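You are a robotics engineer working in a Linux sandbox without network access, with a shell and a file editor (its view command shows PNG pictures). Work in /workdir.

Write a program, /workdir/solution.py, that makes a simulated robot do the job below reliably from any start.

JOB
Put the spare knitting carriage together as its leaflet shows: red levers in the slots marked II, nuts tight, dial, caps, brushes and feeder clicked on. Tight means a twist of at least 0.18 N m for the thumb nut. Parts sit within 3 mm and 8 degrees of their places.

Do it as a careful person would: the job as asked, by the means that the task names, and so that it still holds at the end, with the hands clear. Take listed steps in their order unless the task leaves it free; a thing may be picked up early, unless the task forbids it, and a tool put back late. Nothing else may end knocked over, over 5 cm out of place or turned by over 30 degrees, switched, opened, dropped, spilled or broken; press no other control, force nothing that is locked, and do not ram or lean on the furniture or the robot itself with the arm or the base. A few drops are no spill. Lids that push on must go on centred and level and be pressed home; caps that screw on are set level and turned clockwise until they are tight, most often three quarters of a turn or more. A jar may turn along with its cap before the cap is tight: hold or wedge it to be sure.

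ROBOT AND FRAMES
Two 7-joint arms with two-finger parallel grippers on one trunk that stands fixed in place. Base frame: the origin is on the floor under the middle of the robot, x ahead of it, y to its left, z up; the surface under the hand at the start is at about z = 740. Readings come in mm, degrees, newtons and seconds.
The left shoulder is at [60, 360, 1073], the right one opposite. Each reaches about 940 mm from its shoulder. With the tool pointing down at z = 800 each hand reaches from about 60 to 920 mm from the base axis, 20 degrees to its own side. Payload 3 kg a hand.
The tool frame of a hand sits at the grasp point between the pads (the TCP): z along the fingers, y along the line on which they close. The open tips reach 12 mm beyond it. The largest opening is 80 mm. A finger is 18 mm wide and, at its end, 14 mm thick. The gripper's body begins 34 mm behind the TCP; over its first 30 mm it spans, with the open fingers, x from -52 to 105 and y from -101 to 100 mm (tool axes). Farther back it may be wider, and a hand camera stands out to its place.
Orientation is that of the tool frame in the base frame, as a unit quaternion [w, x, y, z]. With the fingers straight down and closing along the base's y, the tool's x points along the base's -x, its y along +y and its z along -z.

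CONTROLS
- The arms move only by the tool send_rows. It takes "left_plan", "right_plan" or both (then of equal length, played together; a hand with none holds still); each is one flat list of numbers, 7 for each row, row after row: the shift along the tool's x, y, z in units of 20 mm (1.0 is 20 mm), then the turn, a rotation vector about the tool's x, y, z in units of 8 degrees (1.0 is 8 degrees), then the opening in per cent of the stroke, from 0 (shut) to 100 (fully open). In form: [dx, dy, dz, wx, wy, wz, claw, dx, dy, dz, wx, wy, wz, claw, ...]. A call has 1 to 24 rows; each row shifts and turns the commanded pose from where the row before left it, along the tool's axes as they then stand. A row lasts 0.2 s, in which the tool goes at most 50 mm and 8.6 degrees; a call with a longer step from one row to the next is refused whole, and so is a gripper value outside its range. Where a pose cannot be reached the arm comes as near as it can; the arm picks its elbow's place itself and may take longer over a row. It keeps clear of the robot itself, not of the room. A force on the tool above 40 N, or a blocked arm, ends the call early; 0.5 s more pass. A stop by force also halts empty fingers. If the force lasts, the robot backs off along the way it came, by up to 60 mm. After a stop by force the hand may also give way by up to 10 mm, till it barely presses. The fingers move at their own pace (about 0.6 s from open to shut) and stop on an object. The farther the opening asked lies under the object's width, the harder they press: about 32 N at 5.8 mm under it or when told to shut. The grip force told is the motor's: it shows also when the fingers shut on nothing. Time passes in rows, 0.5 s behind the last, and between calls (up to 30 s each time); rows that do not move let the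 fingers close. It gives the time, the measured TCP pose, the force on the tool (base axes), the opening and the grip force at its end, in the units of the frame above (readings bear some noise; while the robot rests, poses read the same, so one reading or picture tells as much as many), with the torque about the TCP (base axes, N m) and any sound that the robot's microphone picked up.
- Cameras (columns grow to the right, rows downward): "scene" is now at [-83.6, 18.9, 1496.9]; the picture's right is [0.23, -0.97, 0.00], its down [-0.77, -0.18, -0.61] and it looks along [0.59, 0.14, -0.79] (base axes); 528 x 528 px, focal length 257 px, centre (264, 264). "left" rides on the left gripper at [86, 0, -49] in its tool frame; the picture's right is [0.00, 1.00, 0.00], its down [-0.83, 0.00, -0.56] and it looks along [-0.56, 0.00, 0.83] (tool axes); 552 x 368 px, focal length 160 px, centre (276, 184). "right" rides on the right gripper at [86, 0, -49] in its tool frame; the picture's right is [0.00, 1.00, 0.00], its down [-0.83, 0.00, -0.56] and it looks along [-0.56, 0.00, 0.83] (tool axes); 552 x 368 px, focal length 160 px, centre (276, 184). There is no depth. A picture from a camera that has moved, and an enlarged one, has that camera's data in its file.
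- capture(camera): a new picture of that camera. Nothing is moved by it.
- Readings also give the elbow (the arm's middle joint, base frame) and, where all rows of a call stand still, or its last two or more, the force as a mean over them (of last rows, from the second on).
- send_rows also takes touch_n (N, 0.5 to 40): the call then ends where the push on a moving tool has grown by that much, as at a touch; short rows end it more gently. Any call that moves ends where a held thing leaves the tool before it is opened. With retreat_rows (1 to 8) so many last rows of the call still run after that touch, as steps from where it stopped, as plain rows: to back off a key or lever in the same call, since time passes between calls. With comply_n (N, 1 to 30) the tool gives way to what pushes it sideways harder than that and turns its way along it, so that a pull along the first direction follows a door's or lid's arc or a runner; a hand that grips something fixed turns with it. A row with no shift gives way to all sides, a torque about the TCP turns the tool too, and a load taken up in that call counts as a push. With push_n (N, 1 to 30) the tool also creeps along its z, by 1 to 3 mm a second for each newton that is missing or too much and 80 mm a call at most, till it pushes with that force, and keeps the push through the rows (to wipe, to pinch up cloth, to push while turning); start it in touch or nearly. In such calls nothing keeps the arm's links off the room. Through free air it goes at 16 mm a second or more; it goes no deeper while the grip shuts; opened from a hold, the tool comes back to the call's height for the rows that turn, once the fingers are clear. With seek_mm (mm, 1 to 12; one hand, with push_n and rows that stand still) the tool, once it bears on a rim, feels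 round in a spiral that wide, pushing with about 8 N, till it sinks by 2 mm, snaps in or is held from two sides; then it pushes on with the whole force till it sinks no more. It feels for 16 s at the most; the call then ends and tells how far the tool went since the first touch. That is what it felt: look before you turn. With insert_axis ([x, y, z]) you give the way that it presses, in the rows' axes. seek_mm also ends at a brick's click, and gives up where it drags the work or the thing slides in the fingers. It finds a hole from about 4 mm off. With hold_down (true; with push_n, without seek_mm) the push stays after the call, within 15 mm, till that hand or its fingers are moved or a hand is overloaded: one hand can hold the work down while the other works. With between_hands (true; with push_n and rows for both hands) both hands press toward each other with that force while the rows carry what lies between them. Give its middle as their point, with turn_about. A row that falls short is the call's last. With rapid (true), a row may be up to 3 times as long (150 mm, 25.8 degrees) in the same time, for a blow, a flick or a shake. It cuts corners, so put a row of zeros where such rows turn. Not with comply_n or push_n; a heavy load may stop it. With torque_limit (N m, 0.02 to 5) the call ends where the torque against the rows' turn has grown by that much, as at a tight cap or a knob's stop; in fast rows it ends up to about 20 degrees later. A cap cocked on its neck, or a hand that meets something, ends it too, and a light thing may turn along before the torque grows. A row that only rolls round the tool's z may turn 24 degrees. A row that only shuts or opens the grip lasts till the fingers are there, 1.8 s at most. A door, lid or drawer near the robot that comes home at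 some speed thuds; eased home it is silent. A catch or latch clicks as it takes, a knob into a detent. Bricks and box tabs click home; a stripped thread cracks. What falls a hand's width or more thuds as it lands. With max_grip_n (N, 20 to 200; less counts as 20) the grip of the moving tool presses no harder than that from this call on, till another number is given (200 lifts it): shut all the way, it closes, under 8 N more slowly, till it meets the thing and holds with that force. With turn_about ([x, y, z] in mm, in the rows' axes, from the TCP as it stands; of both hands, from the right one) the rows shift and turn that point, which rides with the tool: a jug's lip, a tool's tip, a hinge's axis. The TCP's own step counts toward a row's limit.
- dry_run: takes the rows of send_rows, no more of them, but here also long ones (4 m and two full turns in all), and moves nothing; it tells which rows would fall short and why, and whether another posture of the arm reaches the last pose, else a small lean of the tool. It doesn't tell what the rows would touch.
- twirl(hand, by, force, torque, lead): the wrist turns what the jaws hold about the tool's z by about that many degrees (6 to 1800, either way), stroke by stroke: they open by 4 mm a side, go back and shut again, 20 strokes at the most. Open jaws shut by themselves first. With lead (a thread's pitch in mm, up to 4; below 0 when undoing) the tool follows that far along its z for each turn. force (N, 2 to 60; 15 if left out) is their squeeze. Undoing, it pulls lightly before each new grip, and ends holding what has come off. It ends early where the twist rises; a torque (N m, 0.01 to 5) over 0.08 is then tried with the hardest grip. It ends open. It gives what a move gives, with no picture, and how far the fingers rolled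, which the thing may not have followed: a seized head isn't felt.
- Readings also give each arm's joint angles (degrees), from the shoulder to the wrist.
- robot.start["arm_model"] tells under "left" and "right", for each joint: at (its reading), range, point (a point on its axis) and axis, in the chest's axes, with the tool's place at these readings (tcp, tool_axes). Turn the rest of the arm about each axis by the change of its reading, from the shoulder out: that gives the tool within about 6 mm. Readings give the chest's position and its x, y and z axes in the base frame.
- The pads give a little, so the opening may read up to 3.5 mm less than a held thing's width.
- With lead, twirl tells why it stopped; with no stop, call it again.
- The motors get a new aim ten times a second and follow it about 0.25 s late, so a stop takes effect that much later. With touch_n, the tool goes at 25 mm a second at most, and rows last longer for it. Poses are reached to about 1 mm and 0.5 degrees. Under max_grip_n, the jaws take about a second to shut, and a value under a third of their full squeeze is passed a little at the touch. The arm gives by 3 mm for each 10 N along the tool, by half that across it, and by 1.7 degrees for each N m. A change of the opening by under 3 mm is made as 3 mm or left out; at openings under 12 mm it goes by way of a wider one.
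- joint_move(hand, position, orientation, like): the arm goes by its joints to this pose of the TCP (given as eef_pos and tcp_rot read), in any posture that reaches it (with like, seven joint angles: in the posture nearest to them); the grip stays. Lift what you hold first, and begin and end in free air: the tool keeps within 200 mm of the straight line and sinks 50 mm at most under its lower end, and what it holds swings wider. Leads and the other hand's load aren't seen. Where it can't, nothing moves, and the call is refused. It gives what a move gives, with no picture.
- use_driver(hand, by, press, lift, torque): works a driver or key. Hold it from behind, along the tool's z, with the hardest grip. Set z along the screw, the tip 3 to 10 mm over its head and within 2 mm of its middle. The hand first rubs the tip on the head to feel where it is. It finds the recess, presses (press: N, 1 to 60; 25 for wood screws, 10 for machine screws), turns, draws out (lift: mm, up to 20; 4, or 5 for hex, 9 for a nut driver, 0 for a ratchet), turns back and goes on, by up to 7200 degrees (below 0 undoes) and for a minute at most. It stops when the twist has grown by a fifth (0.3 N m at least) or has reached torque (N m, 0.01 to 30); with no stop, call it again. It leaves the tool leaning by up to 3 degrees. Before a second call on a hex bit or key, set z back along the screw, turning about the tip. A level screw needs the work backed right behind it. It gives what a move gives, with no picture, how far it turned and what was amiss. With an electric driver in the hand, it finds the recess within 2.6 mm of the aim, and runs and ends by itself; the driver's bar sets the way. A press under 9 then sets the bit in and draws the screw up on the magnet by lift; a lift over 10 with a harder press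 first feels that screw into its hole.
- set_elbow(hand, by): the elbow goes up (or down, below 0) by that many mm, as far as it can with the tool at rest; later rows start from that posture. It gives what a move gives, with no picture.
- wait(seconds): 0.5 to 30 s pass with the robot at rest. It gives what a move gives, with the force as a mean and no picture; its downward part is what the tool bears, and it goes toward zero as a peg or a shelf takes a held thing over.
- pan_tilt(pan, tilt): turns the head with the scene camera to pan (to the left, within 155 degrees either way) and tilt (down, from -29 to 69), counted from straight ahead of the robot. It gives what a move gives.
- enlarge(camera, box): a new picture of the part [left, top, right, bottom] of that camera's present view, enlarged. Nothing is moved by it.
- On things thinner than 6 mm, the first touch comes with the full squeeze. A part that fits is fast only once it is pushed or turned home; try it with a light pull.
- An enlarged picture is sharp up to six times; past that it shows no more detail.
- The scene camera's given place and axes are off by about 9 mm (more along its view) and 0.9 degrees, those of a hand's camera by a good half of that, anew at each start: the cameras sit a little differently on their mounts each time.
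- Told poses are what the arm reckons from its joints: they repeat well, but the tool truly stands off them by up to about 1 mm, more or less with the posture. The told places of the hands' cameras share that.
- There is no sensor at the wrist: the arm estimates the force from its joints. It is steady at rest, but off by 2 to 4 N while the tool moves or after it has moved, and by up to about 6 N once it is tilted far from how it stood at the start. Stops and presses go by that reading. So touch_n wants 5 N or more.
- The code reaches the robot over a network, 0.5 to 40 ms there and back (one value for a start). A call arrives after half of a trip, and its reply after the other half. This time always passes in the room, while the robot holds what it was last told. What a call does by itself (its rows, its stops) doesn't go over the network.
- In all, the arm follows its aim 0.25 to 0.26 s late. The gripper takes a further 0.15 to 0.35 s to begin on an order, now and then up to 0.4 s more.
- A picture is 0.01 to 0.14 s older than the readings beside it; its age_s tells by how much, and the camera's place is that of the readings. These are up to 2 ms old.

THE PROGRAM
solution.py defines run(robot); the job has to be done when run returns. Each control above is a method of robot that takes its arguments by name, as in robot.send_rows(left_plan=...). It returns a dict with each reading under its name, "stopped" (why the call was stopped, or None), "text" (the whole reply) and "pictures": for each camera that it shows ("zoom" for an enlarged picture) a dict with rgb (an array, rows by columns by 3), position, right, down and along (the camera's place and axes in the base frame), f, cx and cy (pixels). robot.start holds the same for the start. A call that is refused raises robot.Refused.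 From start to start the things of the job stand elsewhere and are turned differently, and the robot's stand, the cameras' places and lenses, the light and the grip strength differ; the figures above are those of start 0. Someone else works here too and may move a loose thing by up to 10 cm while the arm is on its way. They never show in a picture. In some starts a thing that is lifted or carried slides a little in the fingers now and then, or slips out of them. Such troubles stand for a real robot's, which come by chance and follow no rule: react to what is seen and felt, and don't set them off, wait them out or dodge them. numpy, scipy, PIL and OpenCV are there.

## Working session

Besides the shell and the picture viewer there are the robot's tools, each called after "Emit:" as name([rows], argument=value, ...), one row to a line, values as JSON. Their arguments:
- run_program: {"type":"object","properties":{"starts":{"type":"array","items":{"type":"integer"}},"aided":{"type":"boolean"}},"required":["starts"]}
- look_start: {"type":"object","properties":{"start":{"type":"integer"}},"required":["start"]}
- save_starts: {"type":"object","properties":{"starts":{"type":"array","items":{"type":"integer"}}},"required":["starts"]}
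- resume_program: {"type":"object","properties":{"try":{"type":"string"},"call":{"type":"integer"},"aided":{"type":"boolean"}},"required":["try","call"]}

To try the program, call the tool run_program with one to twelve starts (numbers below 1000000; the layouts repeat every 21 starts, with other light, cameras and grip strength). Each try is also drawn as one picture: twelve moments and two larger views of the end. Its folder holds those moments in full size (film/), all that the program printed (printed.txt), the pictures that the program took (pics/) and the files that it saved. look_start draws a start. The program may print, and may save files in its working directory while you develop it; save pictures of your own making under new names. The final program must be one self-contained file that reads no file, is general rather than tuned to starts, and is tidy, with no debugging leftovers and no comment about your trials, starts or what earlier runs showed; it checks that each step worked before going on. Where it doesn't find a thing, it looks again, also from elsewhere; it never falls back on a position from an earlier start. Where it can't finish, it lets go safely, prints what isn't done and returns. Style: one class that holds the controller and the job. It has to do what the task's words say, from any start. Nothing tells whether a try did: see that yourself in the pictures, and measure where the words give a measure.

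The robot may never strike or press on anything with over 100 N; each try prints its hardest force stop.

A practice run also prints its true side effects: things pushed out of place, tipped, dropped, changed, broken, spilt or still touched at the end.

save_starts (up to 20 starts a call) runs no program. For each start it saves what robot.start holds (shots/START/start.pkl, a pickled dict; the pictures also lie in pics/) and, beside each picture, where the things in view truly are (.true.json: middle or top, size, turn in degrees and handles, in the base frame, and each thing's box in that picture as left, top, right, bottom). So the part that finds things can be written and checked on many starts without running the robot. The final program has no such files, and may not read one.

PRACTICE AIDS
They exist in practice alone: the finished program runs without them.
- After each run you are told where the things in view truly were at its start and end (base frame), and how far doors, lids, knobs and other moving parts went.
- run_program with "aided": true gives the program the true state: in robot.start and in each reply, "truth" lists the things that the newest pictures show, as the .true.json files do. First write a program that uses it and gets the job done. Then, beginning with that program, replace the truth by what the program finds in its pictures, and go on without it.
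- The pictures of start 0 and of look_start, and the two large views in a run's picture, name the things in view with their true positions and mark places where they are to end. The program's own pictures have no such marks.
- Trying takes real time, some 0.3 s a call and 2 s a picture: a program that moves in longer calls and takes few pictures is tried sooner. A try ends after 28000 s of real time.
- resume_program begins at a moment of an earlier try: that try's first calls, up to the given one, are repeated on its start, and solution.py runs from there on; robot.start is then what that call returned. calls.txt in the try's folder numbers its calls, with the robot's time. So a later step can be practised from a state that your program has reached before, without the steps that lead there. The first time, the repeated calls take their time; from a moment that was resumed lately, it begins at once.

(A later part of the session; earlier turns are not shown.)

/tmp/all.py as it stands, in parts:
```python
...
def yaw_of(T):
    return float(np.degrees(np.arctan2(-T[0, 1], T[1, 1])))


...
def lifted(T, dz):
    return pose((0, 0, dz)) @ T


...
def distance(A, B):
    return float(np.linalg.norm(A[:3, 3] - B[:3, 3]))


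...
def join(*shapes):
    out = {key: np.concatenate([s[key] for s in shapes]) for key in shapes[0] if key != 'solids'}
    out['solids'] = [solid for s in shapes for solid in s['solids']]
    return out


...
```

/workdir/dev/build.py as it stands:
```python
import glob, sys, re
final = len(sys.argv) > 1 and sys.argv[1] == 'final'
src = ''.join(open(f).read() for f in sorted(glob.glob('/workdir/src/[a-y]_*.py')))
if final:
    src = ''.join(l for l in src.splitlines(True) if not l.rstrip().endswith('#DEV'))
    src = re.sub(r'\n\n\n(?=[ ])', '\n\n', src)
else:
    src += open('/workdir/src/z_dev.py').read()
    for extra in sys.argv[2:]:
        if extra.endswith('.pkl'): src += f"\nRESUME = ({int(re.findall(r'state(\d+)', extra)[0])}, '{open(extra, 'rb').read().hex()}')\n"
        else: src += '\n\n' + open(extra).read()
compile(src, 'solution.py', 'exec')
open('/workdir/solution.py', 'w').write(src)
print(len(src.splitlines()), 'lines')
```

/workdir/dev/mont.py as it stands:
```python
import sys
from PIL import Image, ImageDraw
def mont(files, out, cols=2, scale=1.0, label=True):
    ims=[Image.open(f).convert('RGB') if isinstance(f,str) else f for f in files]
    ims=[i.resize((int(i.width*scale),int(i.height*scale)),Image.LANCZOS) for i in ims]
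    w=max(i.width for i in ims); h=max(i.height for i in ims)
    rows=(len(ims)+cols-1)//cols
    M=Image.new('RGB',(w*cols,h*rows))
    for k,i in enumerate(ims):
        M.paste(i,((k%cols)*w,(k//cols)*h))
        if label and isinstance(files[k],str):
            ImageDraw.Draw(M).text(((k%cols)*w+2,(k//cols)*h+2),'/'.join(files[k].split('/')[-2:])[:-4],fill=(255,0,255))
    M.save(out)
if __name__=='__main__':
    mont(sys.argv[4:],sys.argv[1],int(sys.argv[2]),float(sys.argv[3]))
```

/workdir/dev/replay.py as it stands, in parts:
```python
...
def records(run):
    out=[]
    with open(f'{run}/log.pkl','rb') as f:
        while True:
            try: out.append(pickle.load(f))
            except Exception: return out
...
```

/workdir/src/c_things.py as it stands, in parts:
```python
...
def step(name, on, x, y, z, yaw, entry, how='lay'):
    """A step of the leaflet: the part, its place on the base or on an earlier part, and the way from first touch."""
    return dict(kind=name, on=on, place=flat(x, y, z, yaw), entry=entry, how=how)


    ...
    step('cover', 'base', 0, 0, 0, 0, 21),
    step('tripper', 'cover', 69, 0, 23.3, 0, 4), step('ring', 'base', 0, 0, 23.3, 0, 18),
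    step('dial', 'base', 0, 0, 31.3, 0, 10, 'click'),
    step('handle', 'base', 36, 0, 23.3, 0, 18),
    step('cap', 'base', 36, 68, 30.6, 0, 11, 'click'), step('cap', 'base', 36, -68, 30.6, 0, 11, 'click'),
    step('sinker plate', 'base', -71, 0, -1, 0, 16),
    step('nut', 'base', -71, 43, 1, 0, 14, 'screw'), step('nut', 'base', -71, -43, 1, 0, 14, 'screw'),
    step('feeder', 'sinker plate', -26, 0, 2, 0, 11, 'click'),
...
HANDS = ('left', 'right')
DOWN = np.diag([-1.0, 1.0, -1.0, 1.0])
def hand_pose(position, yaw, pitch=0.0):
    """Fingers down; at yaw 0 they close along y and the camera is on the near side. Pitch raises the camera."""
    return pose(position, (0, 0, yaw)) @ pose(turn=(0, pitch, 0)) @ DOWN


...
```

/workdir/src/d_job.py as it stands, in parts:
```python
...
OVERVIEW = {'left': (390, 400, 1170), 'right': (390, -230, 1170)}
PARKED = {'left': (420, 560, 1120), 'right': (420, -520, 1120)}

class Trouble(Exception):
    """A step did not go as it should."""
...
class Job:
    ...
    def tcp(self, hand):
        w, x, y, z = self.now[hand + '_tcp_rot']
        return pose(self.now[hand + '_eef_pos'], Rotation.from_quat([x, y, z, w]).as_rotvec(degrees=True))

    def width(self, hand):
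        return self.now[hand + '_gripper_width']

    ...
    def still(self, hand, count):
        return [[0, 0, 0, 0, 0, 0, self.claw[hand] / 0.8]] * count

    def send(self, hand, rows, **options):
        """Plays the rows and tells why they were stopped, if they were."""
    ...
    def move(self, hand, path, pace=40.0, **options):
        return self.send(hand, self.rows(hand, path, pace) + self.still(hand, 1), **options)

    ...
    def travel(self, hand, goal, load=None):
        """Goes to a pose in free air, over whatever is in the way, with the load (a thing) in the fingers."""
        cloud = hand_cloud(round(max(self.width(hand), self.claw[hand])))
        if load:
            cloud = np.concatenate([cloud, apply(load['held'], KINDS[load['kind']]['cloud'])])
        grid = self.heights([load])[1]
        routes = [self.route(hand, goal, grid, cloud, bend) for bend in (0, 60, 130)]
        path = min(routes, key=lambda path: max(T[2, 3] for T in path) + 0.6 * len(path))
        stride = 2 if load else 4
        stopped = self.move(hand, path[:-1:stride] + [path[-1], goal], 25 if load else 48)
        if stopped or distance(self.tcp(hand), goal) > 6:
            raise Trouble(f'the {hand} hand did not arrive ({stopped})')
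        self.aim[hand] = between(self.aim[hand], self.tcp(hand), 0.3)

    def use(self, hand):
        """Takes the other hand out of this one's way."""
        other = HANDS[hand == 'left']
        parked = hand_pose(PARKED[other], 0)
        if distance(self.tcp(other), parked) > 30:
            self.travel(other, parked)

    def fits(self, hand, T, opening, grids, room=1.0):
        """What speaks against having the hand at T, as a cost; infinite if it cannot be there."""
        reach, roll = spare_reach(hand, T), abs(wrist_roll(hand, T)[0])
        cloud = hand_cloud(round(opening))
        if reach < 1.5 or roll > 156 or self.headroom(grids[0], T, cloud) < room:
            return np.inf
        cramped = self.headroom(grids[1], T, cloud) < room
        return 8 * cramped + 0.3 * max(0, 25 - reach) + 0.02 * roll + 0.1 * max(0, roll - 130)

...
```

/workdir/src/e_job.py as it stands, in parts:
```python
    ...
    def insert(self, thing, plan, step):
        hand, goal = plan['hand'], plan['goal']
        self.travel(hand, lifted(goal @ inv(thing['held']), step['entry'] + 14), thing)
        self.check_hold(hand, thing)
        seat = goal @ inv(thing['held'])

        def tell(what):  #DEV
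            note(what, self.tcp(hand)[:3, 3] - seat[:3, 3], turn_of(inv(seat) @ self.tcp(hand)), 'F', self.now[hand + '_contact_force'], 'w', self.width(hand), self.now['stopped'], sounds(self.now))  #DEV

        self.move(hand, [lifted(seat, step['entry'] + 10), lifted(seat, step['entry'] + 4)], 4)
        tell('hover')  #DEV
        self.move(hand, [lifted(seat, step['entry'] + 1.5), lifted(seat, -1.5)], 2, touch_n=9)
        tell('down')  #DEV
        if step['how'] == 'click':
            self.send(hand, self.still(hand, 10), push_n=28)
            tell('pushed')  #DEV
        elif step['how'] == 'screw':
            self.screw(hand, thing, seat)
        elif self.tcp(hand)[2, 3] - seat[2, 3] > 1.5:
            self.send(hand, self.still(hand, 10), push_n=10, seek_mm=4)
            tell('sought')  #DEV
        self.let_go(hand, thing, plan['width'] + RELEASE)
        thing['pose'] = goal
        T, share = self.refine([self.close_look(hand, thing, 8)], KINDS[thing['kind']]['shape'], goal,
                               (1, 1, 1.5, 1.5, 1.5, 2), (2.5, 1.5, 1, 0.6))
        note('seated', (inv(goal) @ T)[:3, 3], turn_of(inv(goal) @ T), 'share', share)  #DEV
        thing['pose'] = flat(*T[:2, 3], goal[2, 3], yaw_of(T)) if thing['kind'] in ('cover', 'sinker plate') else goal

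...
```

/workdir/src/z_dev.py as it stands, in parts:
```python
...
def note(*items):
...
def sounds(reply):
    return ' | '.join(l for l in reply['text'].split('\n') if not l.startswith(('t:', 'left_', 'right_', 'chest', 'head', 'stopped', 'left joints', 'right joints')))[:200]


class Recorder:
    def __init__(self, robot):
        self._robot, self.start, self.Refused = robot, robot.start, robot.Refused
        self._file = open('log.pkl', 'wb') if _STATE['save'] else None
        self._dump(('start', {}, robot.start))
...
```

```bash
cd /workdir && cat > /tmp/a.py <<'E'
import sys; sys.path.insert(0,'dev')
from replay import *
r=records('runs/014_start0')
for k in (-4,-3,-2,-1):
    n,a,rep=r[k]
    print(n,{k:(np.reshape(v,(-1,7)) if 'plan' in k else v) for k,v in a.items()} if k==-1 else '')
    print(rep['text'][:1200] if k>=-1 else '')
    if 'right_eef_pos' in rep: print(rep['right_eef_pos'],rep['right_joint angles'])
E
python3 /tmp/a.py; ls runs; tail -30 runs/014_start0/printed.txt
```

```text
send_rows 

[641.3, 150.8, 803.4] [39.7, 62.1, 2.6, 60.7, -2.9, 57.2, 27.0]
send_rows 

[642.1, 150.3, 853.5] [39.5, 57.4, 2.9, 61.5, -2.7, 61.4, 26.8]
enlarge 

send_rows {'right_plan': array([[-0.  , -0.  , -0.17, -0.  ,  0.  , -0.  , 65.  ],
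       [ 1.03, -1.54, -0.68, -0.  ,  0.  , -0.15, 65.  ],
       [ 1.07, -1.52, -0.68, -0.  ,  0.  , -0.13, 65.  ],
       [ 1.09, -1.5 , -0.68, -0.  ,  0.  , -0.11, 65.  ],
       [ 1.12, -1.49, -0.68, -0.  ,  0.  , -0.09, 65.  ],
       [ 1.13, -1.47, -0.68, -0.  ,  0.  , -0.07, 65.  ],
       [ 1.15, -1.46, -0.68, -0.  ,  0.  , -0.04, 65.  ],
       [ 1.16, -1.45, -0.68, -0.  ,  0.  , -0.02, 65.  ],
       [ 1.16, -1.45, -0.68, -0.  ,  0.  ,  0.02, 65.  ],
       [ 1.16, -1.45, -0.68, -0.  ,  0.  ,  0.05, 65.  ],
       [ 1.15, -1.46, -0.68, -0.  ,  0.  ,  0.09, 65.  ],
       [ 1.13, -1.48, -0.68, -0.  ,  0.  ,  0.13, 65.  ],
       [ 1.1 , -1.5 , -0.68, -0.  ,  0.  ,  0.17, 65.  ],
       [ 1.07, -1.52, -0.68, -0.  ,  0.  ,  0.21, 65.  ],
       [ 1.02, -1.55, -0.68, -0.  ,  0.  ,  0.25, 65.  ],
       [ 0.97, -1.59, -0.68, -0.  ,  0.  ,  0.29, 65.  ],
       [ 0.91, -1.62, -0.68, -0.  ,  0.  ,  0.32, 65.  ],
       [ 0.83, -1.66, -0.68, -0.  ,  0.  ,  0.34, 65.  ],
       [ 0.75, -1.7 , -0.68, -0.  ,  0.  ,  0.35, 65.  ],
       [ 0.67, -1.73, -0.51, -0.  ,  0.  ,  0.35, 65.  ],
       [ 0.  ,  0.  ,  0.  ,  0.  , -0.  , -0.  , 65.  ],
       [ 0.  ,  0.  ,  0.  ,  0.  ,  0.  ,  0.  , 65.  ]])}
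t: 375.5
left_eef_pos: [418.6, 559.0, 1120.8]
left_tcp_rot: [-0.001, 0.0, 1.0, 0.003]
left_contact_force: [-0.6, 2.5, -0.4]
left_mean force: [-0.65, 2.46, -0.31]
left_wrist_torque: [0.02, -0.11, -0.07]
left_gripper_width: 59.8
left_grip_force: 0.0
left_joint angles: [-87.1, -41.7, 47.8, 136.1, 30.1, 76.5, -55.2]
left_elbow: [112.1, 188.1, 1346.0]
right_eef_pos: [422.8, -522.0, 1110.9]
right_tcp_rot: [0.0, -0.004, 1.0, 0.003]
right_contact_force: [-0.6, -0.9, -0.8]
right_mean force: [-0.38, -1.76, -0.31]
right_wrist_torque: [0.1, -0.01, 0.33]
right_gripper_width: 52.1
right_grip_force: 0.0
right_joint angles: [-0.2, -30.3, -21.1, 140.7, -10.9, 68.4, -14.9]
right_elbow: [-33.0, -388.8, 1385.1]
right joints allow a turn about the tool's z of: [150.0, -240.0]
chest position: [-0.1, -0.0, 1073.1]
chest axes: [[1.0, -0.0001, 0.0], [0.0001, 1.0, 0.0], [0.0, 0.0, 1.0]]
head pan, tilt: [13.3, 52.4]
[422.8, -522.0, 1110.9] [-0.2, -30.3, -21.1, 140.7, -10.9, 68.4, -14.9]
002_start1
003_start0
004_start0
005_start0
006_start0
007_start0
008_start0
008_start1
008_start16
009_start10
009_start2
009_start3
009_start4
009_start5
009_start6
009_start7
009_start8
009_start9
010_start11
010_start12
010_start13
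010_start14
010_start15
010_start17
010_start18
010_start19
011_start0
012_start0
013_start0
014_start0
202  351s at grasp [-1.36 0.49 -0.81] force [0.40 -0.20 1.20]
203  352s closed 43.10 of 44 force [0.50 -0.20 1.30] 32.10
204  352s held [0.20 0.18 -0.39 0.14 -0.29 0.13 0.17 -0.07 0.91] [0.94 0.98] vs plan [1.04 -0.28 1.61] [0.21 -0.03 1.04]
207  359s slide [-0.01 -0.07 0.38] [-0.33 -0.07 -0.45] most 0.55 share 0.96 width 42.80
208  361s hover [0.35 0.43 13.83] [0.19 -0.01 0.31] F [0.50 -1.30 2.10] w 42.80 None 
209  363s down [0.05 0.43 6.73] [0.17 0.11 0.31] F [-1.70 -0.60 0.10] w 43.10 stopped in row 8 (right hand): the force on the tool changed by as much as was asked; the commanded pose now lies on the row's line, as far along as the tool got 
210  365s pushed [0.55 0.43 0.53] [0.33 -0.22 0.42] F [-12.00 -14.80 27.80] w 43.10 None heard: snap
214  370s seated [0.34 0.06 0.94] [-0.51 0.59 0.09] share 0.91
214  370s STEP 11 handle direct left cost 4.51 from [840.14 475.44] roll [40.33 [0.01 -0.02 -0.00]] -26.23
215  376s EXCEPTION t recent call last):
  File "solution.py", line 1284, in run
    (job.assemble if RESUME else job.run)()
    ~~~~~~~~~~~~~~~~~~~~~~~~~~~~~~~~~~~~~^^
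  File "solution.py", line 1188, in assemble
    self.do_step(step)
    ~~~~~~~~~~~~^^^^^^
  File "solution.py", line 1161, in do_step
    if not self.grasp(thing, plan):
           ~~~~~~~~~~^^^^^^^^^^^^^
  File "solution.py", line 1036, in grasp
    self.use(hand)
    ~~~~~~~~^^^^^^
  File "solution.py", line 786, in use
    self.travel(other, parked)
    ~~~~~~~~~~~^^^^^^^^^^^^^^^
  File "solution.py", line 778, in travel
    raise Trouble(f'the {hand} hand did not arrive ({stopped})')
<run_path>.Trouble: the right hand did not arrive (None)

215  376s END real 95.67 cpu 4.15
```

View /workdir/start0/pics/000_scene.png

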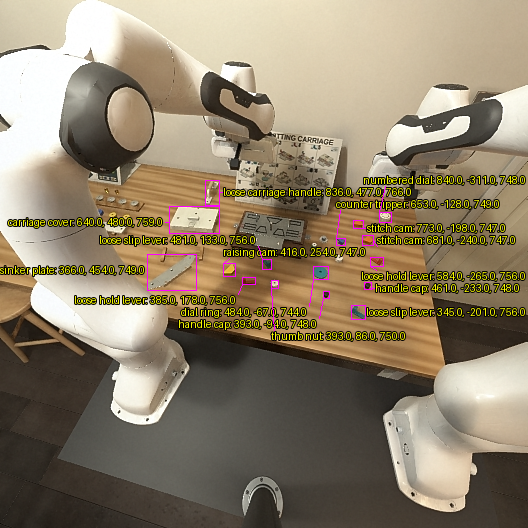

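```bash
cd /workdir && cat > /tmp/a.py <<'E'
import sys; sys.path.insert(0,'dev')
from replay import *
r=records('runs/014_start0')
for n,a,rep in r[-9:]:
    p=np.reshape(a.get('right_plan',[]),(-1,7))
    print(n,{k:v for k,v in a.items() if 'plan' not in k},len(p),p[:,:3].sum(0)*20, rep.get('t'),rep.get('right_eef_pos'),rep.get('right_contact_force'),rep.get('right_gripper_width'), rep['stopped'])
    if n=='enlarge': print(rep['pictures']['zoom']['position'])
E
python3 /tmp/a.py; cat runs/014_start0/calls.txt | tail -8 | cut -c1-200
```

```text
enlarge {'camera': 'right', 'box': [214, 199, 341, 284]} 0 [0. 0. 0.] None None None None None
[559.6 127.7 882.3]
send_rows {} 4 [ 0.8  -0.72  9.74] 360.6 [641.4, 150.4, 823.9] [0.5, -1.3, 2.1] 42.8 None
send_rows {'touch_n': 9} 10 [-0.   -0.05 15.5 ] 362.9 [641.1, 150.4, 816.8] [-1.7, -0.6, 0.1] 43.1 stopped in row 8 (right hand): the force on the tool changed by as much as was asked; the commanded pose now lies on the row's line, as far along as the tool got
send_rows {'push_n': 28} 10 [0. 0. 0.] 365.4 [641.6, 150.4, 810.6] [-12.0, -14.8, 27.8] 43.1 None
send_rows {} 3 [0. 0. 0.] 367.7 [641.6, 150.4, 810.6] [0.4, -1.9, 0.8] 52.1 None
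send_rows {} 4 [-0.03 -0.02 -8.  ] 369.1 [641.3, 150.8, 803.4] [0.0, -1.0, 0.0] 52.1 None
send_rows {} 4 [ -0.18  -0.13 -50.  ] 370.4 [642.1, 150.3, 853.5] [-0.3, -1.8, 0.0] 52.1 None
enlarge {'camera': 'right', 'box': [222, 160, 332, 233]} 0 [0. 0. 0.] None None None None None
[559.8 127.7 902.5]
send_rows {} 22 [ 393.41 -583.16 -258.87] 375.5 [422.8, -522.0, 1110.9] [-0.6, -0.9, -0.8] 52.1 None
208 360.6 s send_rows
209 362.9 s send_rows
210 365.4 s send_rows
211 367.7 s send_rows
212 369.1 s send_rows
213 370.4 s send_rows
214 370.4 s enlarge
215 375.5 s send_rows
```

```bash
cd /workdir && cat > /tmp/a.py <<'E'
import sys; sys.path.insert(0,'dev')
from replay import *
for run in ('011','012','013','014'):
  r=records(f'runs/{run}_start0')
  for i,(n,a,rep) in enumerate(r):
    if 'seek_mm' in a:
      for n,a,rep in r[i-1:i+4]:
        h='left' if 'left_plan' in a else 'right'
        p=np.reshape(a.get(h+'_plan',[]),(-1,7))
        print(run,n,{k:v for k,v in a.items() if 'plan' not in k},len(p),p[:,:3].sum(0)*20, rep.get('t'),rep.get(h+'_eef_pos'),rep.get(h+'_contact_force'),rep.get(h+'_gripper_width'), rep['stopped'])
r=records(f'runs/014_start0')
print(r[-6][2]['text']); print(r[-5][2]['text'][:600])
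E
python3 /tmp/a.py
```

```text
011 send_rows {'touch_n': 9} 7 [ 0.11 -0.5  10.31] 190.8 [631.0, 46.3, 794.3] [-1.8, -1.7, 6.2] 10.2 None
011 send_rows {'push_n': 10, 'seek_mm': 4} 10 [0. 0. 0.] 197.9 [631.6, 48.1, 791.4] [-2.6, -1.2, -0.4] 10.5 stopped in row 10 (right hand): it sank and bears again, or is held from two sides; the commanded pose is now the measured one
011 send_rows {} 3 [0. 0. 0.] 199.4 [631.5, 48.1, 791.4] [-1.8, -0.1, -1.9] 19.5 None
011 send_rows {} 4 [ 0.22  0.1  -8.  ] 200.8 [631.5, 48.2, 799.4] [-0.7, -1.9, -0.2] 19.5 None
011 send_rows {} 4 [  1.35   0.63 -49.98] 202.1 [631.6, 48.2, 849.4] [-1.0, 0.7, -1.4] 19.5 None
t: 365.4
left_eef_pos: [418.0, 558.7, 1121.5]
left_tcp_rot: [0.0, -0.001, 1.0, 0.004]
left_contact_force: [0.8, 1.0, -0.5]
left_mean force: [0.82, 1.13, -0.54]
left_wrist_torque: [0.25, 0.15, -0.1]
left_gripper_width: 59.8
left_grip_force: 0.0
left_joint angles: [-87.2, -41.7, 47.8, 136.1, 30.2, 76.6, -55.2]
left_elbow: [113.1, 188.1, 1346.1]
right_eef_pos: [641.6, 150.4, 810.6]
right_tcp_rot: [0.002, -0.135, 0.991, -0.001]
right_contact_force: [-12.0, -14.8, 27.8]
right_mean force: [-9.05, -11.12, 21.95]
right_wrist_torque: [0.12, 0.26, 0.23]
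right_gripper_width: 43.1
right_grip_force: 32.4
right_joint angles: [39.7, 61.5, 2.6, 60.6, -2.9, 57.8, 26.9]
right_elbow: [302.0, -155.1, 1151.0]
right joints allow a turn about the tool's z of: [100.0, -250.0]
chest position: [-0.8, -0.5, 1073.0]
chest axes: [[1.0, 0.0, 0.0009], [0.0, 1.0, 0.0004], [-0.0009, -0.0004, 1.0]]
head pan, tilt: [13.3, 52.4]
heard: snap
t: 367.7
left_eef_pos: [418.5, 559.2, 1120.7]
left_tcp_rot: [-0.001, -0.001, 1.0, 0.003]
left_contact_force: [0.2, 1.2, 0.1]
left_mean force: [0.28, 1.31, 0.04]
left_wrist_torque: [0.1, 0.11, -0.09]
left_gripper_width: 59.8
left_grip_force: 0.0
left_joint angles: [-87.2, -41.7, 47.8, 136.1, 30.2, 76.6, -55.2]
left_elbow: [113.1, 188.1, 1346.1]
right_eef_pos: [641.6, 150.4, 810.6]
right_tcp_rot: [0.002, -0.136, 0.991, -0.001]
right_contact_force: [0.4, -1.9, 0.8]
right_mean force: [0.33, -1.96, 0.99]
right_wrist_torque: [0.36, 0.06, 0.15]
right_gripper_width: 52.1
right_grip_force: 0.1
right_jo
```

```bash
cd /workdir && cat > /tmp/a.py <<'E'
import sys; sys.path.insert(0,'dev')
from replay import *
from scipy.spatial.transform import Rotation as R
for run in ('013','014'):
  r=records(f'runs/{run}_start0')
  for i,(n,a,rep) in enumerate(r):
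    if 'left_plan' in a:
        p=np.reshape(a['left_plan'],(-1,7))
        if np.abs(p[:,:3]).sum()*20>100:
            w,x,y,z=rep['left_tcp_rot']; M=R.from_quat([x,y,z,w]).as_matrix()
            print(run,i,np.round(rep['left_eef_pos']).astype(int),int(np.degrees(np.arctan2(-M[0,1],M[1,1]))),np.round(rep['left_joint angles']).astype(int),np.round(rep['left_elbow']).astype(int),rep.get("left joints allow a turn about the tool's z of"))
E
python3 /tmp/a.py
```

```text
013 2 [418 253 813] -22 [-23   9  35 160 -23  14  11] [ 186  363 1374] [250.0, -120.0]
013 4 [456 243 931] -16 [-26 -12  44 152  15  37 -11] [  76  305 1394] [200.0, -160.0]
013 6 [333 249 813] -22 [-24  -2  49 174   9   8  -6] [ 126  321 1390] [200.0, -170.0]
013 13 [694 148 799] -89 [-16  52  40  95 -43  50 -47] [ 352  387 1216] [170.0, -220.0]
013 21 [382 191 825] -72 [-41   9  61 161 -28  16 -25] [ 174  363 1379] [210.0, -160.0]
013 28 [631 253 809] -89 [-31  39  41 118 -42  39 -51] [ 301  441 1278] [170.0, -230.0]
013 36 [ 420  561 1120] 0 [-68 -32  34 137  18  71 -45] [  64  244 1378] [180.0, -200.0]
013 53 [ 354 -187  826] -113 [-75 -45 134 108  45  47 -80] [  49   89 1255] [140.0, -210.0]
013 60 [621 152 841] -93 [-108  -45  126  113   49   49 -104] [ 206  136 1261] [120.0, -230.0]
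013 61 [700 253 808] -89 [-126  -56  129  100   52   53 -109] [ 283  163 1209] [120.0, -230.0]
013 69 [472 122 824] -138 [ -92  -28  128  139   45   31 -140] [ 132  171 1329] [90.0, -270.0]
013 76 [700  47 810] -89 [-118  -63  131   82   52   59  -90] [ 259  120 1171] [130.0, -210.0]
013 84 [631 477 832] 5 [-130  -57  114  115   66   57  -45] [ 301  192 1217] [180.0, -160.0]
013 92 [642 393 810] -43 [-126  -54  121  115   62   52  -85] [ 283  176 1225] [150.0, -200.0]
014 1 [632 477 829] 5 [-131  -56  115  115   65   57  -45] [ 302  197 1219] [180.0, -160.0]
014 9 [663 241 848] -128 [-123  -43  131  110   44   48 -146] [ 250  180 1268] [80.0, -270.0]
014 10 [676 150 832] 179 [-126  -45  141  102   37   46 -184] [ 259  173 1252] [30.0, -310.0]
014 18 [ 652 -134  814] -118 [-116  -69  138   60   44   65  -95] [ 251  101 1130] [120.0, -220.0]
014 25 [712 149 822] -179 [-131  -51  142   92   38   52 -183] [ 286  177 1222] [30.0, -310.0]
014 33 [485 -66 811] -89 [-87 -47 130 112  52  46 -77] [ 111   89 1248] [150.0, -200.0]
014 40 [640 149 832] -14 [-106  -56  119  108   60   57  -30] [ 206  106 1217] [200.0, -150.0]
014 48 [ 419  559 1121] 0 [-87 -42  48 136  30  77 -55] [ 113  188 1345] [170.0, -200.0]
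```

```bash
cd /workdir && python3 - <<'E'
import re
p='src/d_job.py'; s=open(p).read()
s=s.replace("PARKED = {'left': (420, 560, 1120), 'right': (420, -520, 1120)}","PARKED = {'left': (590, 560, 1100), 'right': (590, -520, 1100)}")
s=s.replace("""        stopped = self.move(hand, path[:-1:stride] + [path[-1], goal], 25 if load else 48)
        if stopped or distance(self.tcp(hand), goal) > 6:
            raise Trouble(f'the {hand} hand did not arrive ({stopped})')
""","""        stopped = self.move(hand, path[:-1:stride] + [path[-1], goal], 25 if load else 48)
        if not stopped and distance(self.tcp(hand), goal) > 3:
            note('off by', self.tcp(hand)[:3, 3] - goal[:3, 3], self.now[hand + '_joint angles'])  #DEV
            self.aim[hand] = self.tcp(hand)
            stopped = self.move(hand, [goal], 10)
        if stopped or distance(self.tcp(hand), goal) > 6:
            raise Trouble(f'the {hand} hand did not arrive ({stopped})')
""")
s=s.replace("""    def use(self, hand):
        \"\"\"Takes the other hand out of this one's way.\"\"\"
        other = HANDS[hand == 'left']
        parked = hand_pose(PARKED[other], 0)
        if distance(self.tcp(other), parked) > 30:
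            self.travel(other, parked)
""","""    def park(self, hand):
        if distance(self.tcp(hand), hand_pose(PARKED[hand], 0)) > 30:
            self.travel(hand, hand_pose(PARKED[hand], 0))

    def use(self, hand):
        \"\"\"Takes the other hand out of this one's way, and untwists this arm if its elbow has wandered.\"\"\"
        self.park(HANDS[hand == 'left'])
        if abs(self.now[hand + '_joint angles'][2]) > 50:
            self.park(hand)
            note('twisted', self.now[hand + '_joint angles'])  #DEV
            self.now = self.robot.joint_move(hand=hand, position=list(PARKED[hand]), orientation=[0, 0, 1, 0],
                                             like=[-18, 5, 0, 110, 0, 65, -18])
            note('untwisted', self.now[hand + '_joint angles'], self.now['stopped'], self.now[hand + '_eef_pos'])  #DEV
            self.aim[hand] = self.tcp(hand)
""")
s=s.replace("if reach < 1.5 or roll > 156 or","if not 1.5 < reach < 497 or roll > 156 or")
open(p,'w').write(s)
p='src/e_job.py'; s=open(p).read()
s=s.replace("""            self.send(hand, self.still(hand, 10), push_n=28)
""","""            self.move(hand, [lifted(seat, -14)], 1.5, touch_n=24)
""")
open(p,'w').write(s)
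p='src/c_things.py'; s=open(p).read()
s=s.replace("69, 0, 23.3, 0, 4), step('ring', 'base', 0, 0, 23.3,","69, 0, 23.5, 0, 4), step('ring', 'base', 0, 0, 23.5,").replace("0, 0, 31.3, 0, 10","0, 0, 31.6, 0, 10").replace("36, 0, 23.3, 0, 18","36, 0, 23.5, 0, 18").replace("68, 30.6,","68, 30.8,")
open(p,'w').write(s)
E
cat > dev/x_nut.py <<'E'
def _screw(self, hand, thing, seat):
    def tell(w):
        n=self.now; note(w,'dz',self.tcp(hand)[2,3]-seat[2,3],'yaw',yaw_of(self.tcp(hand)@DOWN),'F',n[hand+'_contact_force'],'T',n[hand+'_wrist_torque'],'w',self.width(hand),(n['stopped'] or '')[:100],sounds(n))
    tell('start')
    self.send(hand,self.still(hand,4)); tell('still')
    for k in range(3):
        self.send(hand,[[0,0,0,0,0,.5,0]]*3+self.still(hand,2),torque_limit=.25); tell('roll')
    raise SystemExit
Job.screw=_screw
E
python3 dev/build.py dev dev/x_nut.py runs/014_start0/state214.pkl
```

```text
1313 lines
```

Emit:
resume_program(try="014_start0", call=214)

```text
start 0: the program ran to its end; ended at 521 s after 85 calls; force stops 0; side effects: spare nut2 is still touched; picture: runs/015_start0/film.png
truly, at the start (base frame, mm): raising cam middle [416.0, 254.0, 747.0], turned -22.0 degrees; stitch cam middle [773.0, -198.0, 747.0], turned -87.0 degrees; stitch cam middle [681.0, -240.0, 747.0], turned 146.0 degrees; loose hold lever middle [385.0, 178.0, 756.0], turned 108.0 degrees; loose slip lever middle [481.0, 133.0, 756.0], turned -137.0 degrees; loose hold lever middle [584.0, -265.0, 756.0], turned -127.0 degrees; loose slip lever middle [345.0, -201.0, 756.0], turned 67.0 degrees; carriage cover middle [640.0, 480.0, 759.0], turned 96.0 degrees; dial ring middle [484.0, -67.0, 744.0], turned -177.0 degrees; loose carriage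 handle middle [836.0, 477.0, 766.0], turned 4.0 degrees; counter tripper middle [653.0, -128.0, 749.0], turned -28.0 degrees; sinker plate middle [366.0, 454.0, 749.0], turned 149.0 degrees; numbered dial middle [840.0, -311.0, 748.0], turned 138.0 degrees; handle cap middle [393.0, -94.0, 748.0], turned 140.0 degrees; handle cap middle [461.0, -233.0, 748.0], turned -3.0 degrees; thumb nut middle [393.0, 86.0, 750.0], turned 41.0 degrees
truly, at the end (base frame, mm): raising cam middle [694.0, 150.0, 769.0], turned -90.0 degrees; stitch cam middle [633.0, 113.0, 769.0], turned -90.0 degrees; loose slip lever middle [699.0, 62.0, 778.0], turned -90.0 degrees; loose hold lever middle [630.0, 62.0, 778.0], turned -90.0 degrees; carriage cover middle [664.0, 150.0, 781.0], turned -90.0 degrees; dial ring middle [639.0, 150.0, 790.0], turned -102.0 degrees; loose carriage handle middle [675.0, 150.0, 812.0], turned -90.0 degrees; counter tripper middle [718.0, 150.0, 795.0], turned -90.0 degrees; sinker plate middle [556.0, 150.0, 769.0], turned -90.0 degrees; numbered dial middle [639.0, 150.0, 803.0], turned 109.0 degrees; handle cap middle [675.0, 82.0, 802.0], turned 177.0 degrees; handle cap middle [675.0, 218.0, 802.0], turned 46.0 degrees; thumb nut middle [393.0, 86.0, 750.0], turned 41.0 degrees; brush wheel middle [652.0, -65.0, 749.0], turned 149.0 degrees; thumb nut middle [568.0, 193.0, 780.0], turned 11.0 degrees; brush wheel middle [896.0, -128.0, 749.0], turned 167.0 degrees
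.15] force [-0.20 2.50 0.70]
274  479s closed 7.10 of 5.80 force [0.20 2.60 0.70] 31.80
275  479s held [0.05 0.08 0.17 -0.64 0.04 -0.12 -0.01 -0.19 0.02] [0.79 0.82] vs plan [-0.77 0.04 0.48] [-0.02 -0.12 -0.14]
278  486s slide [1.16 0.04 0.18] [0.00 -0.88 -0.00] most 1.24 share 0.85 width 7.10
279  488s hover [0.26 0.30 20.65] [-0.37 -0.05 0.09] F [-0.20 1.80 -0.10] w 7.10 None 
280  491s down [-0.14 -0.20 1.45] [-0.26 -0.06 0.09] F [-1.60 1.80 4.80] w 7.10 None 
284  496s seated [0.85 -0.37 1.03] [-0.08 1.24 -0.12] share 0.77
284  496s STEP 15 nut direct left cost 0.39 from [558.99 -127.70] roll [1.57 [-0.00 0.00 0.00]] 18.10
286  500s sight nut score 0.96 share 0.93 moved [-1.18 -1.38 0.14] tilt 0.01
289  505s at grasp [0.68 0.01 -0.64] force [0.30 2.20 1.40]
290  506s closed 24.80 of 26 force [0.40 2.10 1.60] 32.20
291  506s held [0.00 0.00 0.01 -0.33 0.13 0.02 -0.52 0.16 -0.12] [0.92 0.97] vs plan [-0.79 0.09 0.19] [-0.44 0.03 -0.10]
293  511s slide [0.00 0.00 0.01] [0.06 -0.05 0.02] most 0.04 share 0.95 width 24.80
294  513s hover [0.10 -0.94 17.90] [-0.18 0.08 0.08] F [1.10 2.30 1.50] w 24.80 None 
295  515s down [-0.30 -0.14 7.60] [-0.18 0.08 0.08] F [-0.90 1.40 1.30] w 24.80 stopped in row 8 (left hand): the force on the tool changed by as much as was asked; the commanded pose now lies on the row's line, as far along as the tool got 
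295  515s start dz 7.60 yaw -45.28 F [-0.90 1.40 1.30] T [-0.10 0.11 -0.13] w 24.80 stopped in row 8 (left hand): the force on the tool changed by as much as was asked; the commanded p 
296  516s still dz 7.60 yaw -45.28 F [-0.50 1.60 1.50] T [-0.09 0.11 -0.14] w 24.80  
297  518s roll dz 7.60 yaw -57.23 F [-0.80 0.20 1.00] T [0.24 -0.22 -0.07] w 24.80  
298  520s roll dz 7.60 yaw -68.91 F [0.40 1.10 1.50] T [0.10 0.02 -0.07] w 24.80  
299  521s roll dz 7.60 yaw -81.24 F [0.70 1.50 1.70] T [-0.11 -0.02 -0.05] w 24.80  
299  521s EXCEPTION Traceback (most recent call last):
  File "solution.py", line 1296, in run
    (job.assemble if RESUME else job.run)()
    ~~~~~~~~~~~~~~~~~~~~~~~~~~~~~~~~~~~~~^^
  File "solution.py", line 1200, in assemble
    self.do_step(step)
    ~~~~~~~~~~~~^^^^^^
  File "solution.py", line 1178, in do_step
    self.insert(thing, plan, step)
    ~~~~~~~~~~~^^^^^^^^^^^^^^^^^^^
  File "solution.py", line 1140, in insert
    self.screw(hand, thing, seat)
    ~~~~~~~~~~^^^^^^^^^^^^^^^^^^^
  File "solution.py", line 1310, in _screw
    raise SystemExit
SystemExit

299  521s END real 146.90 cpu 5.18
```

```bash
cd /workdir && head -62 runs/015_start0/printed.txt | cut -c1-190; ls runs/015_start0 runs/015_start0/film | tr '\n' ' '
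```

```text
214    0s STEP 11 handle direct left cost 4.51 from [840.14 475.44] roll [40.33 [0.01 -0.02 -0.00]] -26.23
215  375s off by [3.40 -0.70 -8.20] [-0.10 0.70 -16.70 114.60 0.30 64.70 -17.40]
218  380s sight handle score 0.64 share 0.90 moved [-2.96 1.41 0.63] tilt 0.04
221  385s at grasp [0.43 0.30 -0.23] force [0.80 1.20 1.20]
222  386s closed 15.80 of 17.60 force [0.50 1.00 2.80] 31.80
223  386s held [-0.09 0.01 0.46 0.47 0.17 0.01 -0.30 -0.11 -0.00] [0.90 0.93] vs plan [0.02 0.16 0.24] [-0.48 0.00 0.22]
226  393s slide [-0.24 -0.02 0.16] [-0.15 0.03 -0.18] most 0.49 share 0.90 width 15.80
227  395s hover [0.34 0.37 22.48] [-0.05 -0.06 -0.05] F [0.30 1.50 0.40] w 15.80 None 
228  398s down [-0.46 -0.13 1.48] [-0.13 0.02 -0.05] F [-0.90 0.80 6.60] w 15.80 None 
232  402s seated [-0.28 -0.04 1.28] [0.30 0.17 0.08] share 0.92
232  402s STEP 12 cap direct left cost 0.14 from [462.53 -231.60] roll [-5.04 [0.00 -0.02 -0.00]] -2.07
233  406s twisted [-123.20 -42.40 84.20 108.40 42.80 80.40 -50.00]
234  410s untwisted [-33.30 2.00 12.80 111.90 -0.50 66.10 -20.40] None [589.80 559.80 1099.80]
237  417s sight cap score 0.87 share 1.00 moved [-1.41 -1.35 -0.09] tilt 0.01
240  421s at grasp [-0.31 -0.44 -0.26] force [0.70 2.20 0.80]
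241  423s closed 17.10 of 18 force [0.80 2.10 0.80] 32.00
242  423s held [0.07 0.18 0.27 -0.23 0.13 -0.09 0.01 -0.14 -0.05] [1.00 1.00] vs plan [0.09 0.14 -0.53] [-0.24 -0.11 -0.16]
245  432s slide [0.07 -0.00 0.04] [0.05 -0.07 0.11] most 0.09 share 0.95 width 16.70
246  434s hover [-0.58 -0.40 15.48] [0.29 -0.12 -0.01] F [0.10 1.30 1.30] w 16.70 None 
247  437s down [0.42 -0.40 2.98] [0.13 -0.16 -0.01] F [-0.20 2.80 8.70] w 16.70 None 
248  439s pushed [-0.28 -0.10 1.88] [0.13 -0.16 -0.11] F [-1.60 1.80 4.20] w 16.70 stopped in row 9 (left hand): the force on the tool changed by as much as was asked; the commanded pose now
252  444s seated [0.48 0.09 0.74] [0.15 0.87 -0.09] share 1.00
252  444s STEP 13 cap direct left cost 0.23 from [394.71 -92.61] roll [-5.82 [0.01 -0.01 -0.00]] -5.76
254  448s sight cap score 0.91 share 1.00 moved [-1.53 -1.73 -0.03] tilt 0.02
257  452s at grasp [-0.33 0.12 -0.25] force [-0.40 1.90 0.10]
258  453s closed 17.10 of 18 force [-0.40 1.90 0.20] 31.70
259  453s held [0.07 0.19 0.29 0.03 0.14 -0.06 -0.05 -0.20 -0.03] [1.00 1.00] vs plan [0.23 0.15 -0.32] [-0.24 -0.22 -0.05]
261  458s slide [-0.13 0.03 1.27] [0.11 -0.03 0.07] most 1.30 share 0.98 width 16.70
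262  460s hover [-0.36 0.50 14.86] [0.30 -0.25 -0.04] F [-0.30 1.80 1.80] w 16.70 None 
263  462s down [0.44 -0.70 2.96] [0.07 -0.36 -0.04] F [0.20 1.40 7.70] w 16.70 None 
264  465s pushed [0.14 -0.20 1.96] [-0.02 -0.29 -0.04] F [-0.90 2.50 4.40] w 16.70 stopped in row 9 (left hand): the force on the tool changed by as much as was asked; the commanded pose now
268  469s seated [0.95 0.36 0.81] [0.22 0.53 0.00] share 0.87
268  469s STEP 14 sinker plate direct left cost 3.26 from [361.20 443.32] roll [-94.75 [2.10 -3.74 0.00]] 68.43
270  473s sight sinker plate score 0.57 share 0.76 moved [-1.34 -0.38 2.71] tilt 3.18
273  478s at grasp [0.05 0.25 -1.15] force [-0.20 2.50 0.70]
274  479s closed 7.10 of 5.80 force [0.20 2.60 0.70] 31.80
275  479s held [0.05 0.08 0.17 -0.64 0.04 -0.12 -0.01 -0.19 0.02] [0.79 0.82] vs plan [-0.77 0.04 0.48] [-0.02 -0.12 -0.14]
278  486s slide [1.16 0.04 0.18] [0.00 -0.88 -0.00] most 1.24 share 0.85 width 7.10
279  488s hover [0.26 0.30 20.65] [-0.37 -0.05 0.09] F [-0.20 1.80 -0.10] w 7.10 None 
280  491s down [-0.14 -0.20 1.45] [-0.26 -0.06 0.09] F [-1.60 1.80 4.80] w 7.10 None 
284  496s seated [0.85 -0.37 1.03] [-0.08 1.24 -0.12] share 0.77
284  496s STEP 15 nut direct left cost 0.39 from [558.99 -127.70] roll [1.57 [-0.00 0.00 0.00]] 18.10
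286  500s sight nut score 0.96 share 0.93 moved [-1.18 -1.38 0.14] tilt 0.01
289  505s at grasp [0.68 0.01 -0.64] force [0.30 2.20 1.40]
290  506s closed 24.80 of 26 force [0.40 2.10 1.60] 32.20
291  506s held [0.00 0.00 0.01 -0.33 0.13 0.02 -0.52 0.16 -0.12] [0.92 0.97] vs plan [-0.79 0.09 0.19] [-0.44 0.03 -0.10]
293  511s slide [0.00 0.00 0.01] [0.06 -0.05 0.02] most 0.04 share 0.95 width 24.80
294  513s hover [0.10 -0.94 17.90] [-0.18 0.08 0.08] F [1.10 2.30 1.50] w 24.80 None 
295  515s down [-0.30 -0.14 7.60] [-0.18 0.08 0.08] F [-0.90 1.40 1.30] w 24.80 stopped in row 8 (left hand): the force on the tool changed by as much as was asked; the commanded pose now li
295  515s start dz 7.60 yaw -45.28 F [-0.90 1.40 1.30] T [-0.10 0.11 -0.13] w 24.80 stopped in row 8 (left hand): the force on the tool changed by as much as was asked; the commanded p 
296  516s still dz 7.60 yaw -45.28 F [-0.50 1.60 1.50] T [-0.09 0.11 -0.14] w 24.80  
297  518s roll dz 7.60 yaw -57.23 F [-0.80 0.20 1.00] T [0.24 -0.22 -0.07] w 24.80  
298  520s roll dz 7.60 yaw -68.91 F [0.40 1.10 1.50] T [0.10 0.02 -0.07] w 24.80  
299  521s roll dz 7.60 yaw -81.24 F [0.70 1.50 1.70] T [-0.11 -0.02 -0.05] w 24.80  
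299  521s EXCEPTION Traceback (most recent call last):
  File "solution.py", line 1296, in run
    (job.assemble if RESUME else job.run)()
    ~~~~~~~~~~~~~~~~~~~~~~~~~~~~~~~~~~~~~^^
  File "solution.py", line 1200, in assemble
    self.do_step(step)
    ~~~~~~~~~~~~^^^^^^
  File "solution.py", line 1178, in do_step
runs/015_start0: calls.txt f218.jpg f223.jpg f226.jpg f232.jpg f237.jpg f242.jpg f245.jpg f252.jpg f254.jpg f259.jpg f261.jpg f268.jpg f270.jpg f275.jpg f278.jpg f284.jpg f286.jpg f291.jpg f293.jpg film film.png log.pkl pics printed.txt solution.py state214.pkl state232.pkl state252.pkl state268.pkl state284.pkl  runs/015_start0/film: 00_258s.png 01_276s.png 02_293s.png 03_327s.png 04_346s.png 05_365s.png 06_385s.png 07_406s.png 08_428s.png 09_477s.png 10_502s.png 11_521s.png 
```

View /workdir/runs/015_start0/film.png

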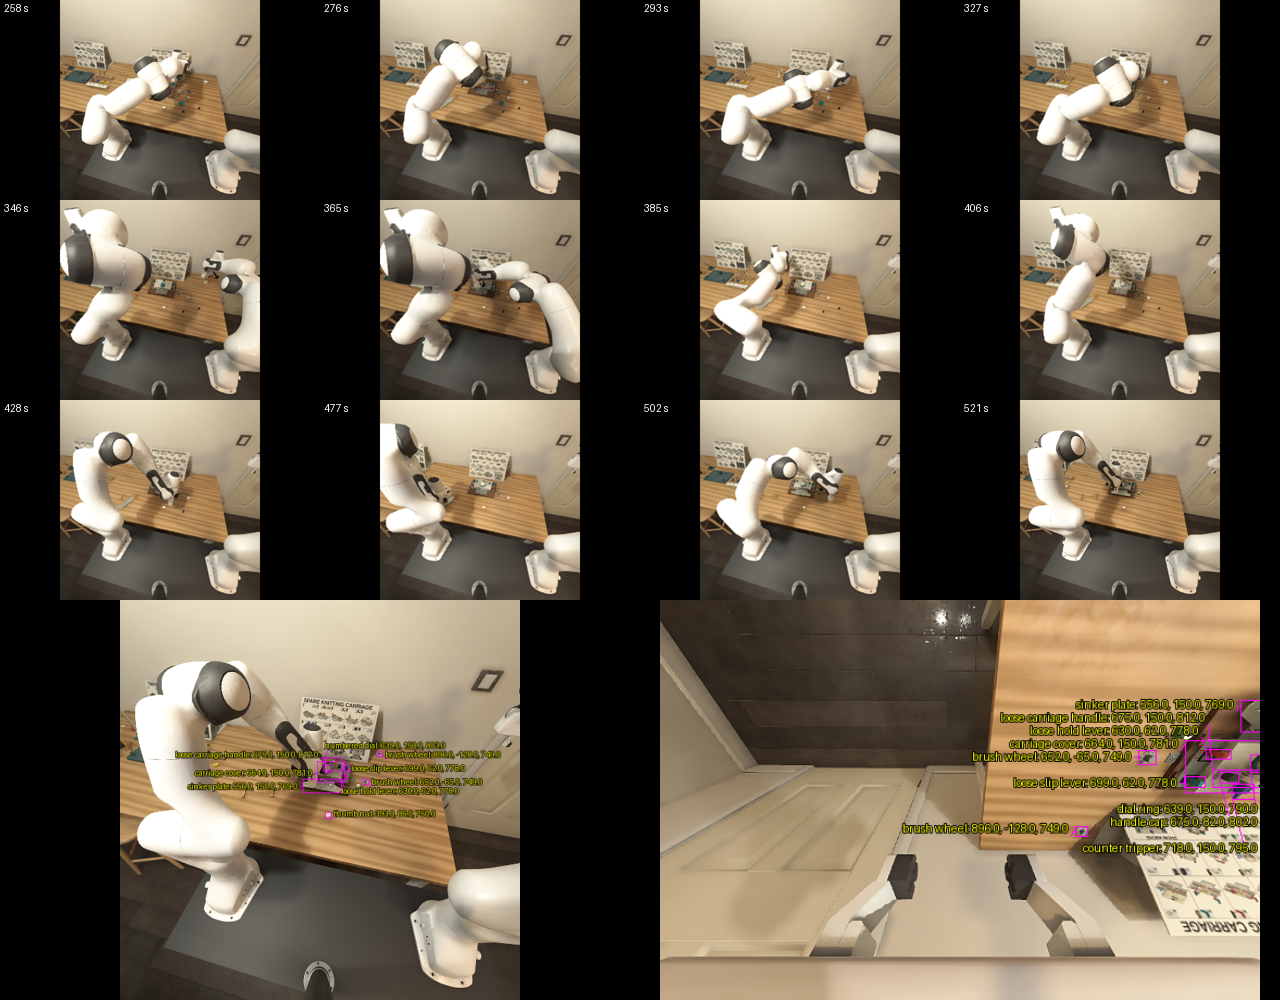

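```bash
cd /workdir && cat > /tmp/a.py <<'E'
import sys; sys.path.insert(0,'dev')
from replay import *
r=records(f'runs/015_start0')
for i,(n,a,rep) in enumerate(r):
    if 'heard' in rep['text']: print(i+214,[l for l in rep['text'].split('\n') if 'heard' in l], [k for k in rep if not k.startswith(('left','right'))])
print(r[248-214][2]['stopped'])
E
python3 /tmp/a.py; cd runs/015_start0; python3 ../../dev/mont.py /tmp/m.png 3 0.8 f232.jpg f252.jpg f270.jpg f278.jpg f284.jpg f293.jpg
```

```text
248 ['heard: snap'] ['stopped', 'text', 't', 'chest position', 'chest axes', 'head pan, tilt', 'heard', 'stopped in row 9 (left hand)', 'pictures']
264 ['heard: snap'] ['stopped', 'text', 't', 'chest position', 'chest axes', 'head pan, tilt', 'heard', 'stopped in row 9 (left hand)', 'pictures']
stopped in row 9 (left hand): the force on the tool changed by as much as was asked; the commanded pose now lies on the row's line, as far along as the tool got
```

View /tmp/m.png

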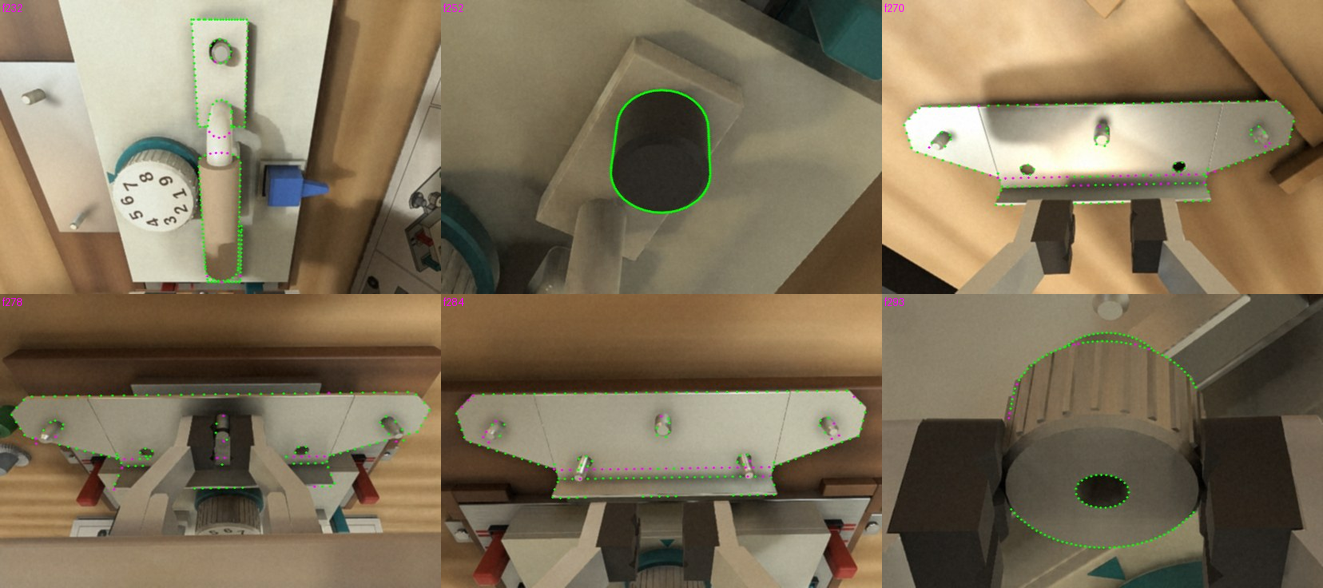

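```bash
cd /workdir && python3 - <<'E'
p='src/c_things.py'; s=open(p).read()
s=s.replace("69, 0, 23.5, 0, 4), step('ring', 'base', 0, 0, 23.5,","69, 0, 24, 0, 4), step('ring', 'base', 0, 0, 24,").replace("0, 0, 31.6, 0, 10","0, 0, 32, 0, 10").replace("36, 0, 23.5, 0, 18","36, 0, 24, 0, 18").replace("68, 30.8,","68, 32,")
s=s.replace("-71, 0, -1, 0, 16","-71, 0, 0, 0, 15").replace("43, 1, 0, 14","43, 2, 0, 13")
open(p,'w').write(s)
p='src/z_dev.py'; s=open(p).read()
s=s.replace("""    return ' | '.join(l for l in reply['text'].split('\\n') if not l.startswith(('t:', 'left_', 'right_', 'chest', 'head', 'stopped', 'left joints', 'right joints')))[:200]""","""    return ' | '.join(l for l in reply['text'].split('\\n') if not l.startswith(('t:', 'left_', 'right_', 'chest', 'head', 'stopped', 'left joints', 'right joints')))[:300]


def brief(reply):
    text = reply['stopped'] or ''
    return ('touch' if 'as much as was asked' in text else text[text.find(':') + 1:][:70]) + ' ' + sounds(reply)""")
open(p,'w').write(s)
p='src/e_job.py'; s=open(p).read()
s=s.replace("self.width(hand), self.now['stopped'], sounds(self.now))","self.width(hand), brief(self.now))")
open(p,'w').write(s)
E
cat > dev/x_nut.py <<'E'
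def _screw(self, hand, thing, seat):
    def tell(w):
        n=self.now; note(w,'dz',self.tcp(hand)[2,3]-seat[2,3],'yaw',yaw_of(self.tcp(hand)@DOWN),'F',n[hand+'_contact_force'],'T',n[hand+'_wrist_torque'],'w',self.width(hand),(n['stopped'] or '')[:200],sounds(n))
    for by in (60,180,360,720,720):
        self.now=self.robot.twirl(hand=hand,by=by,lead=1.0,torque=.3); tell(f'twirl {by}')
        if self.now['stopped']: break
    raise SystemExit
Job.screw=_screw
E
python3 dev/build.py dev dev/x_nut.py runs/015_start0/state284.pkl
```

```text
1317 lines
```

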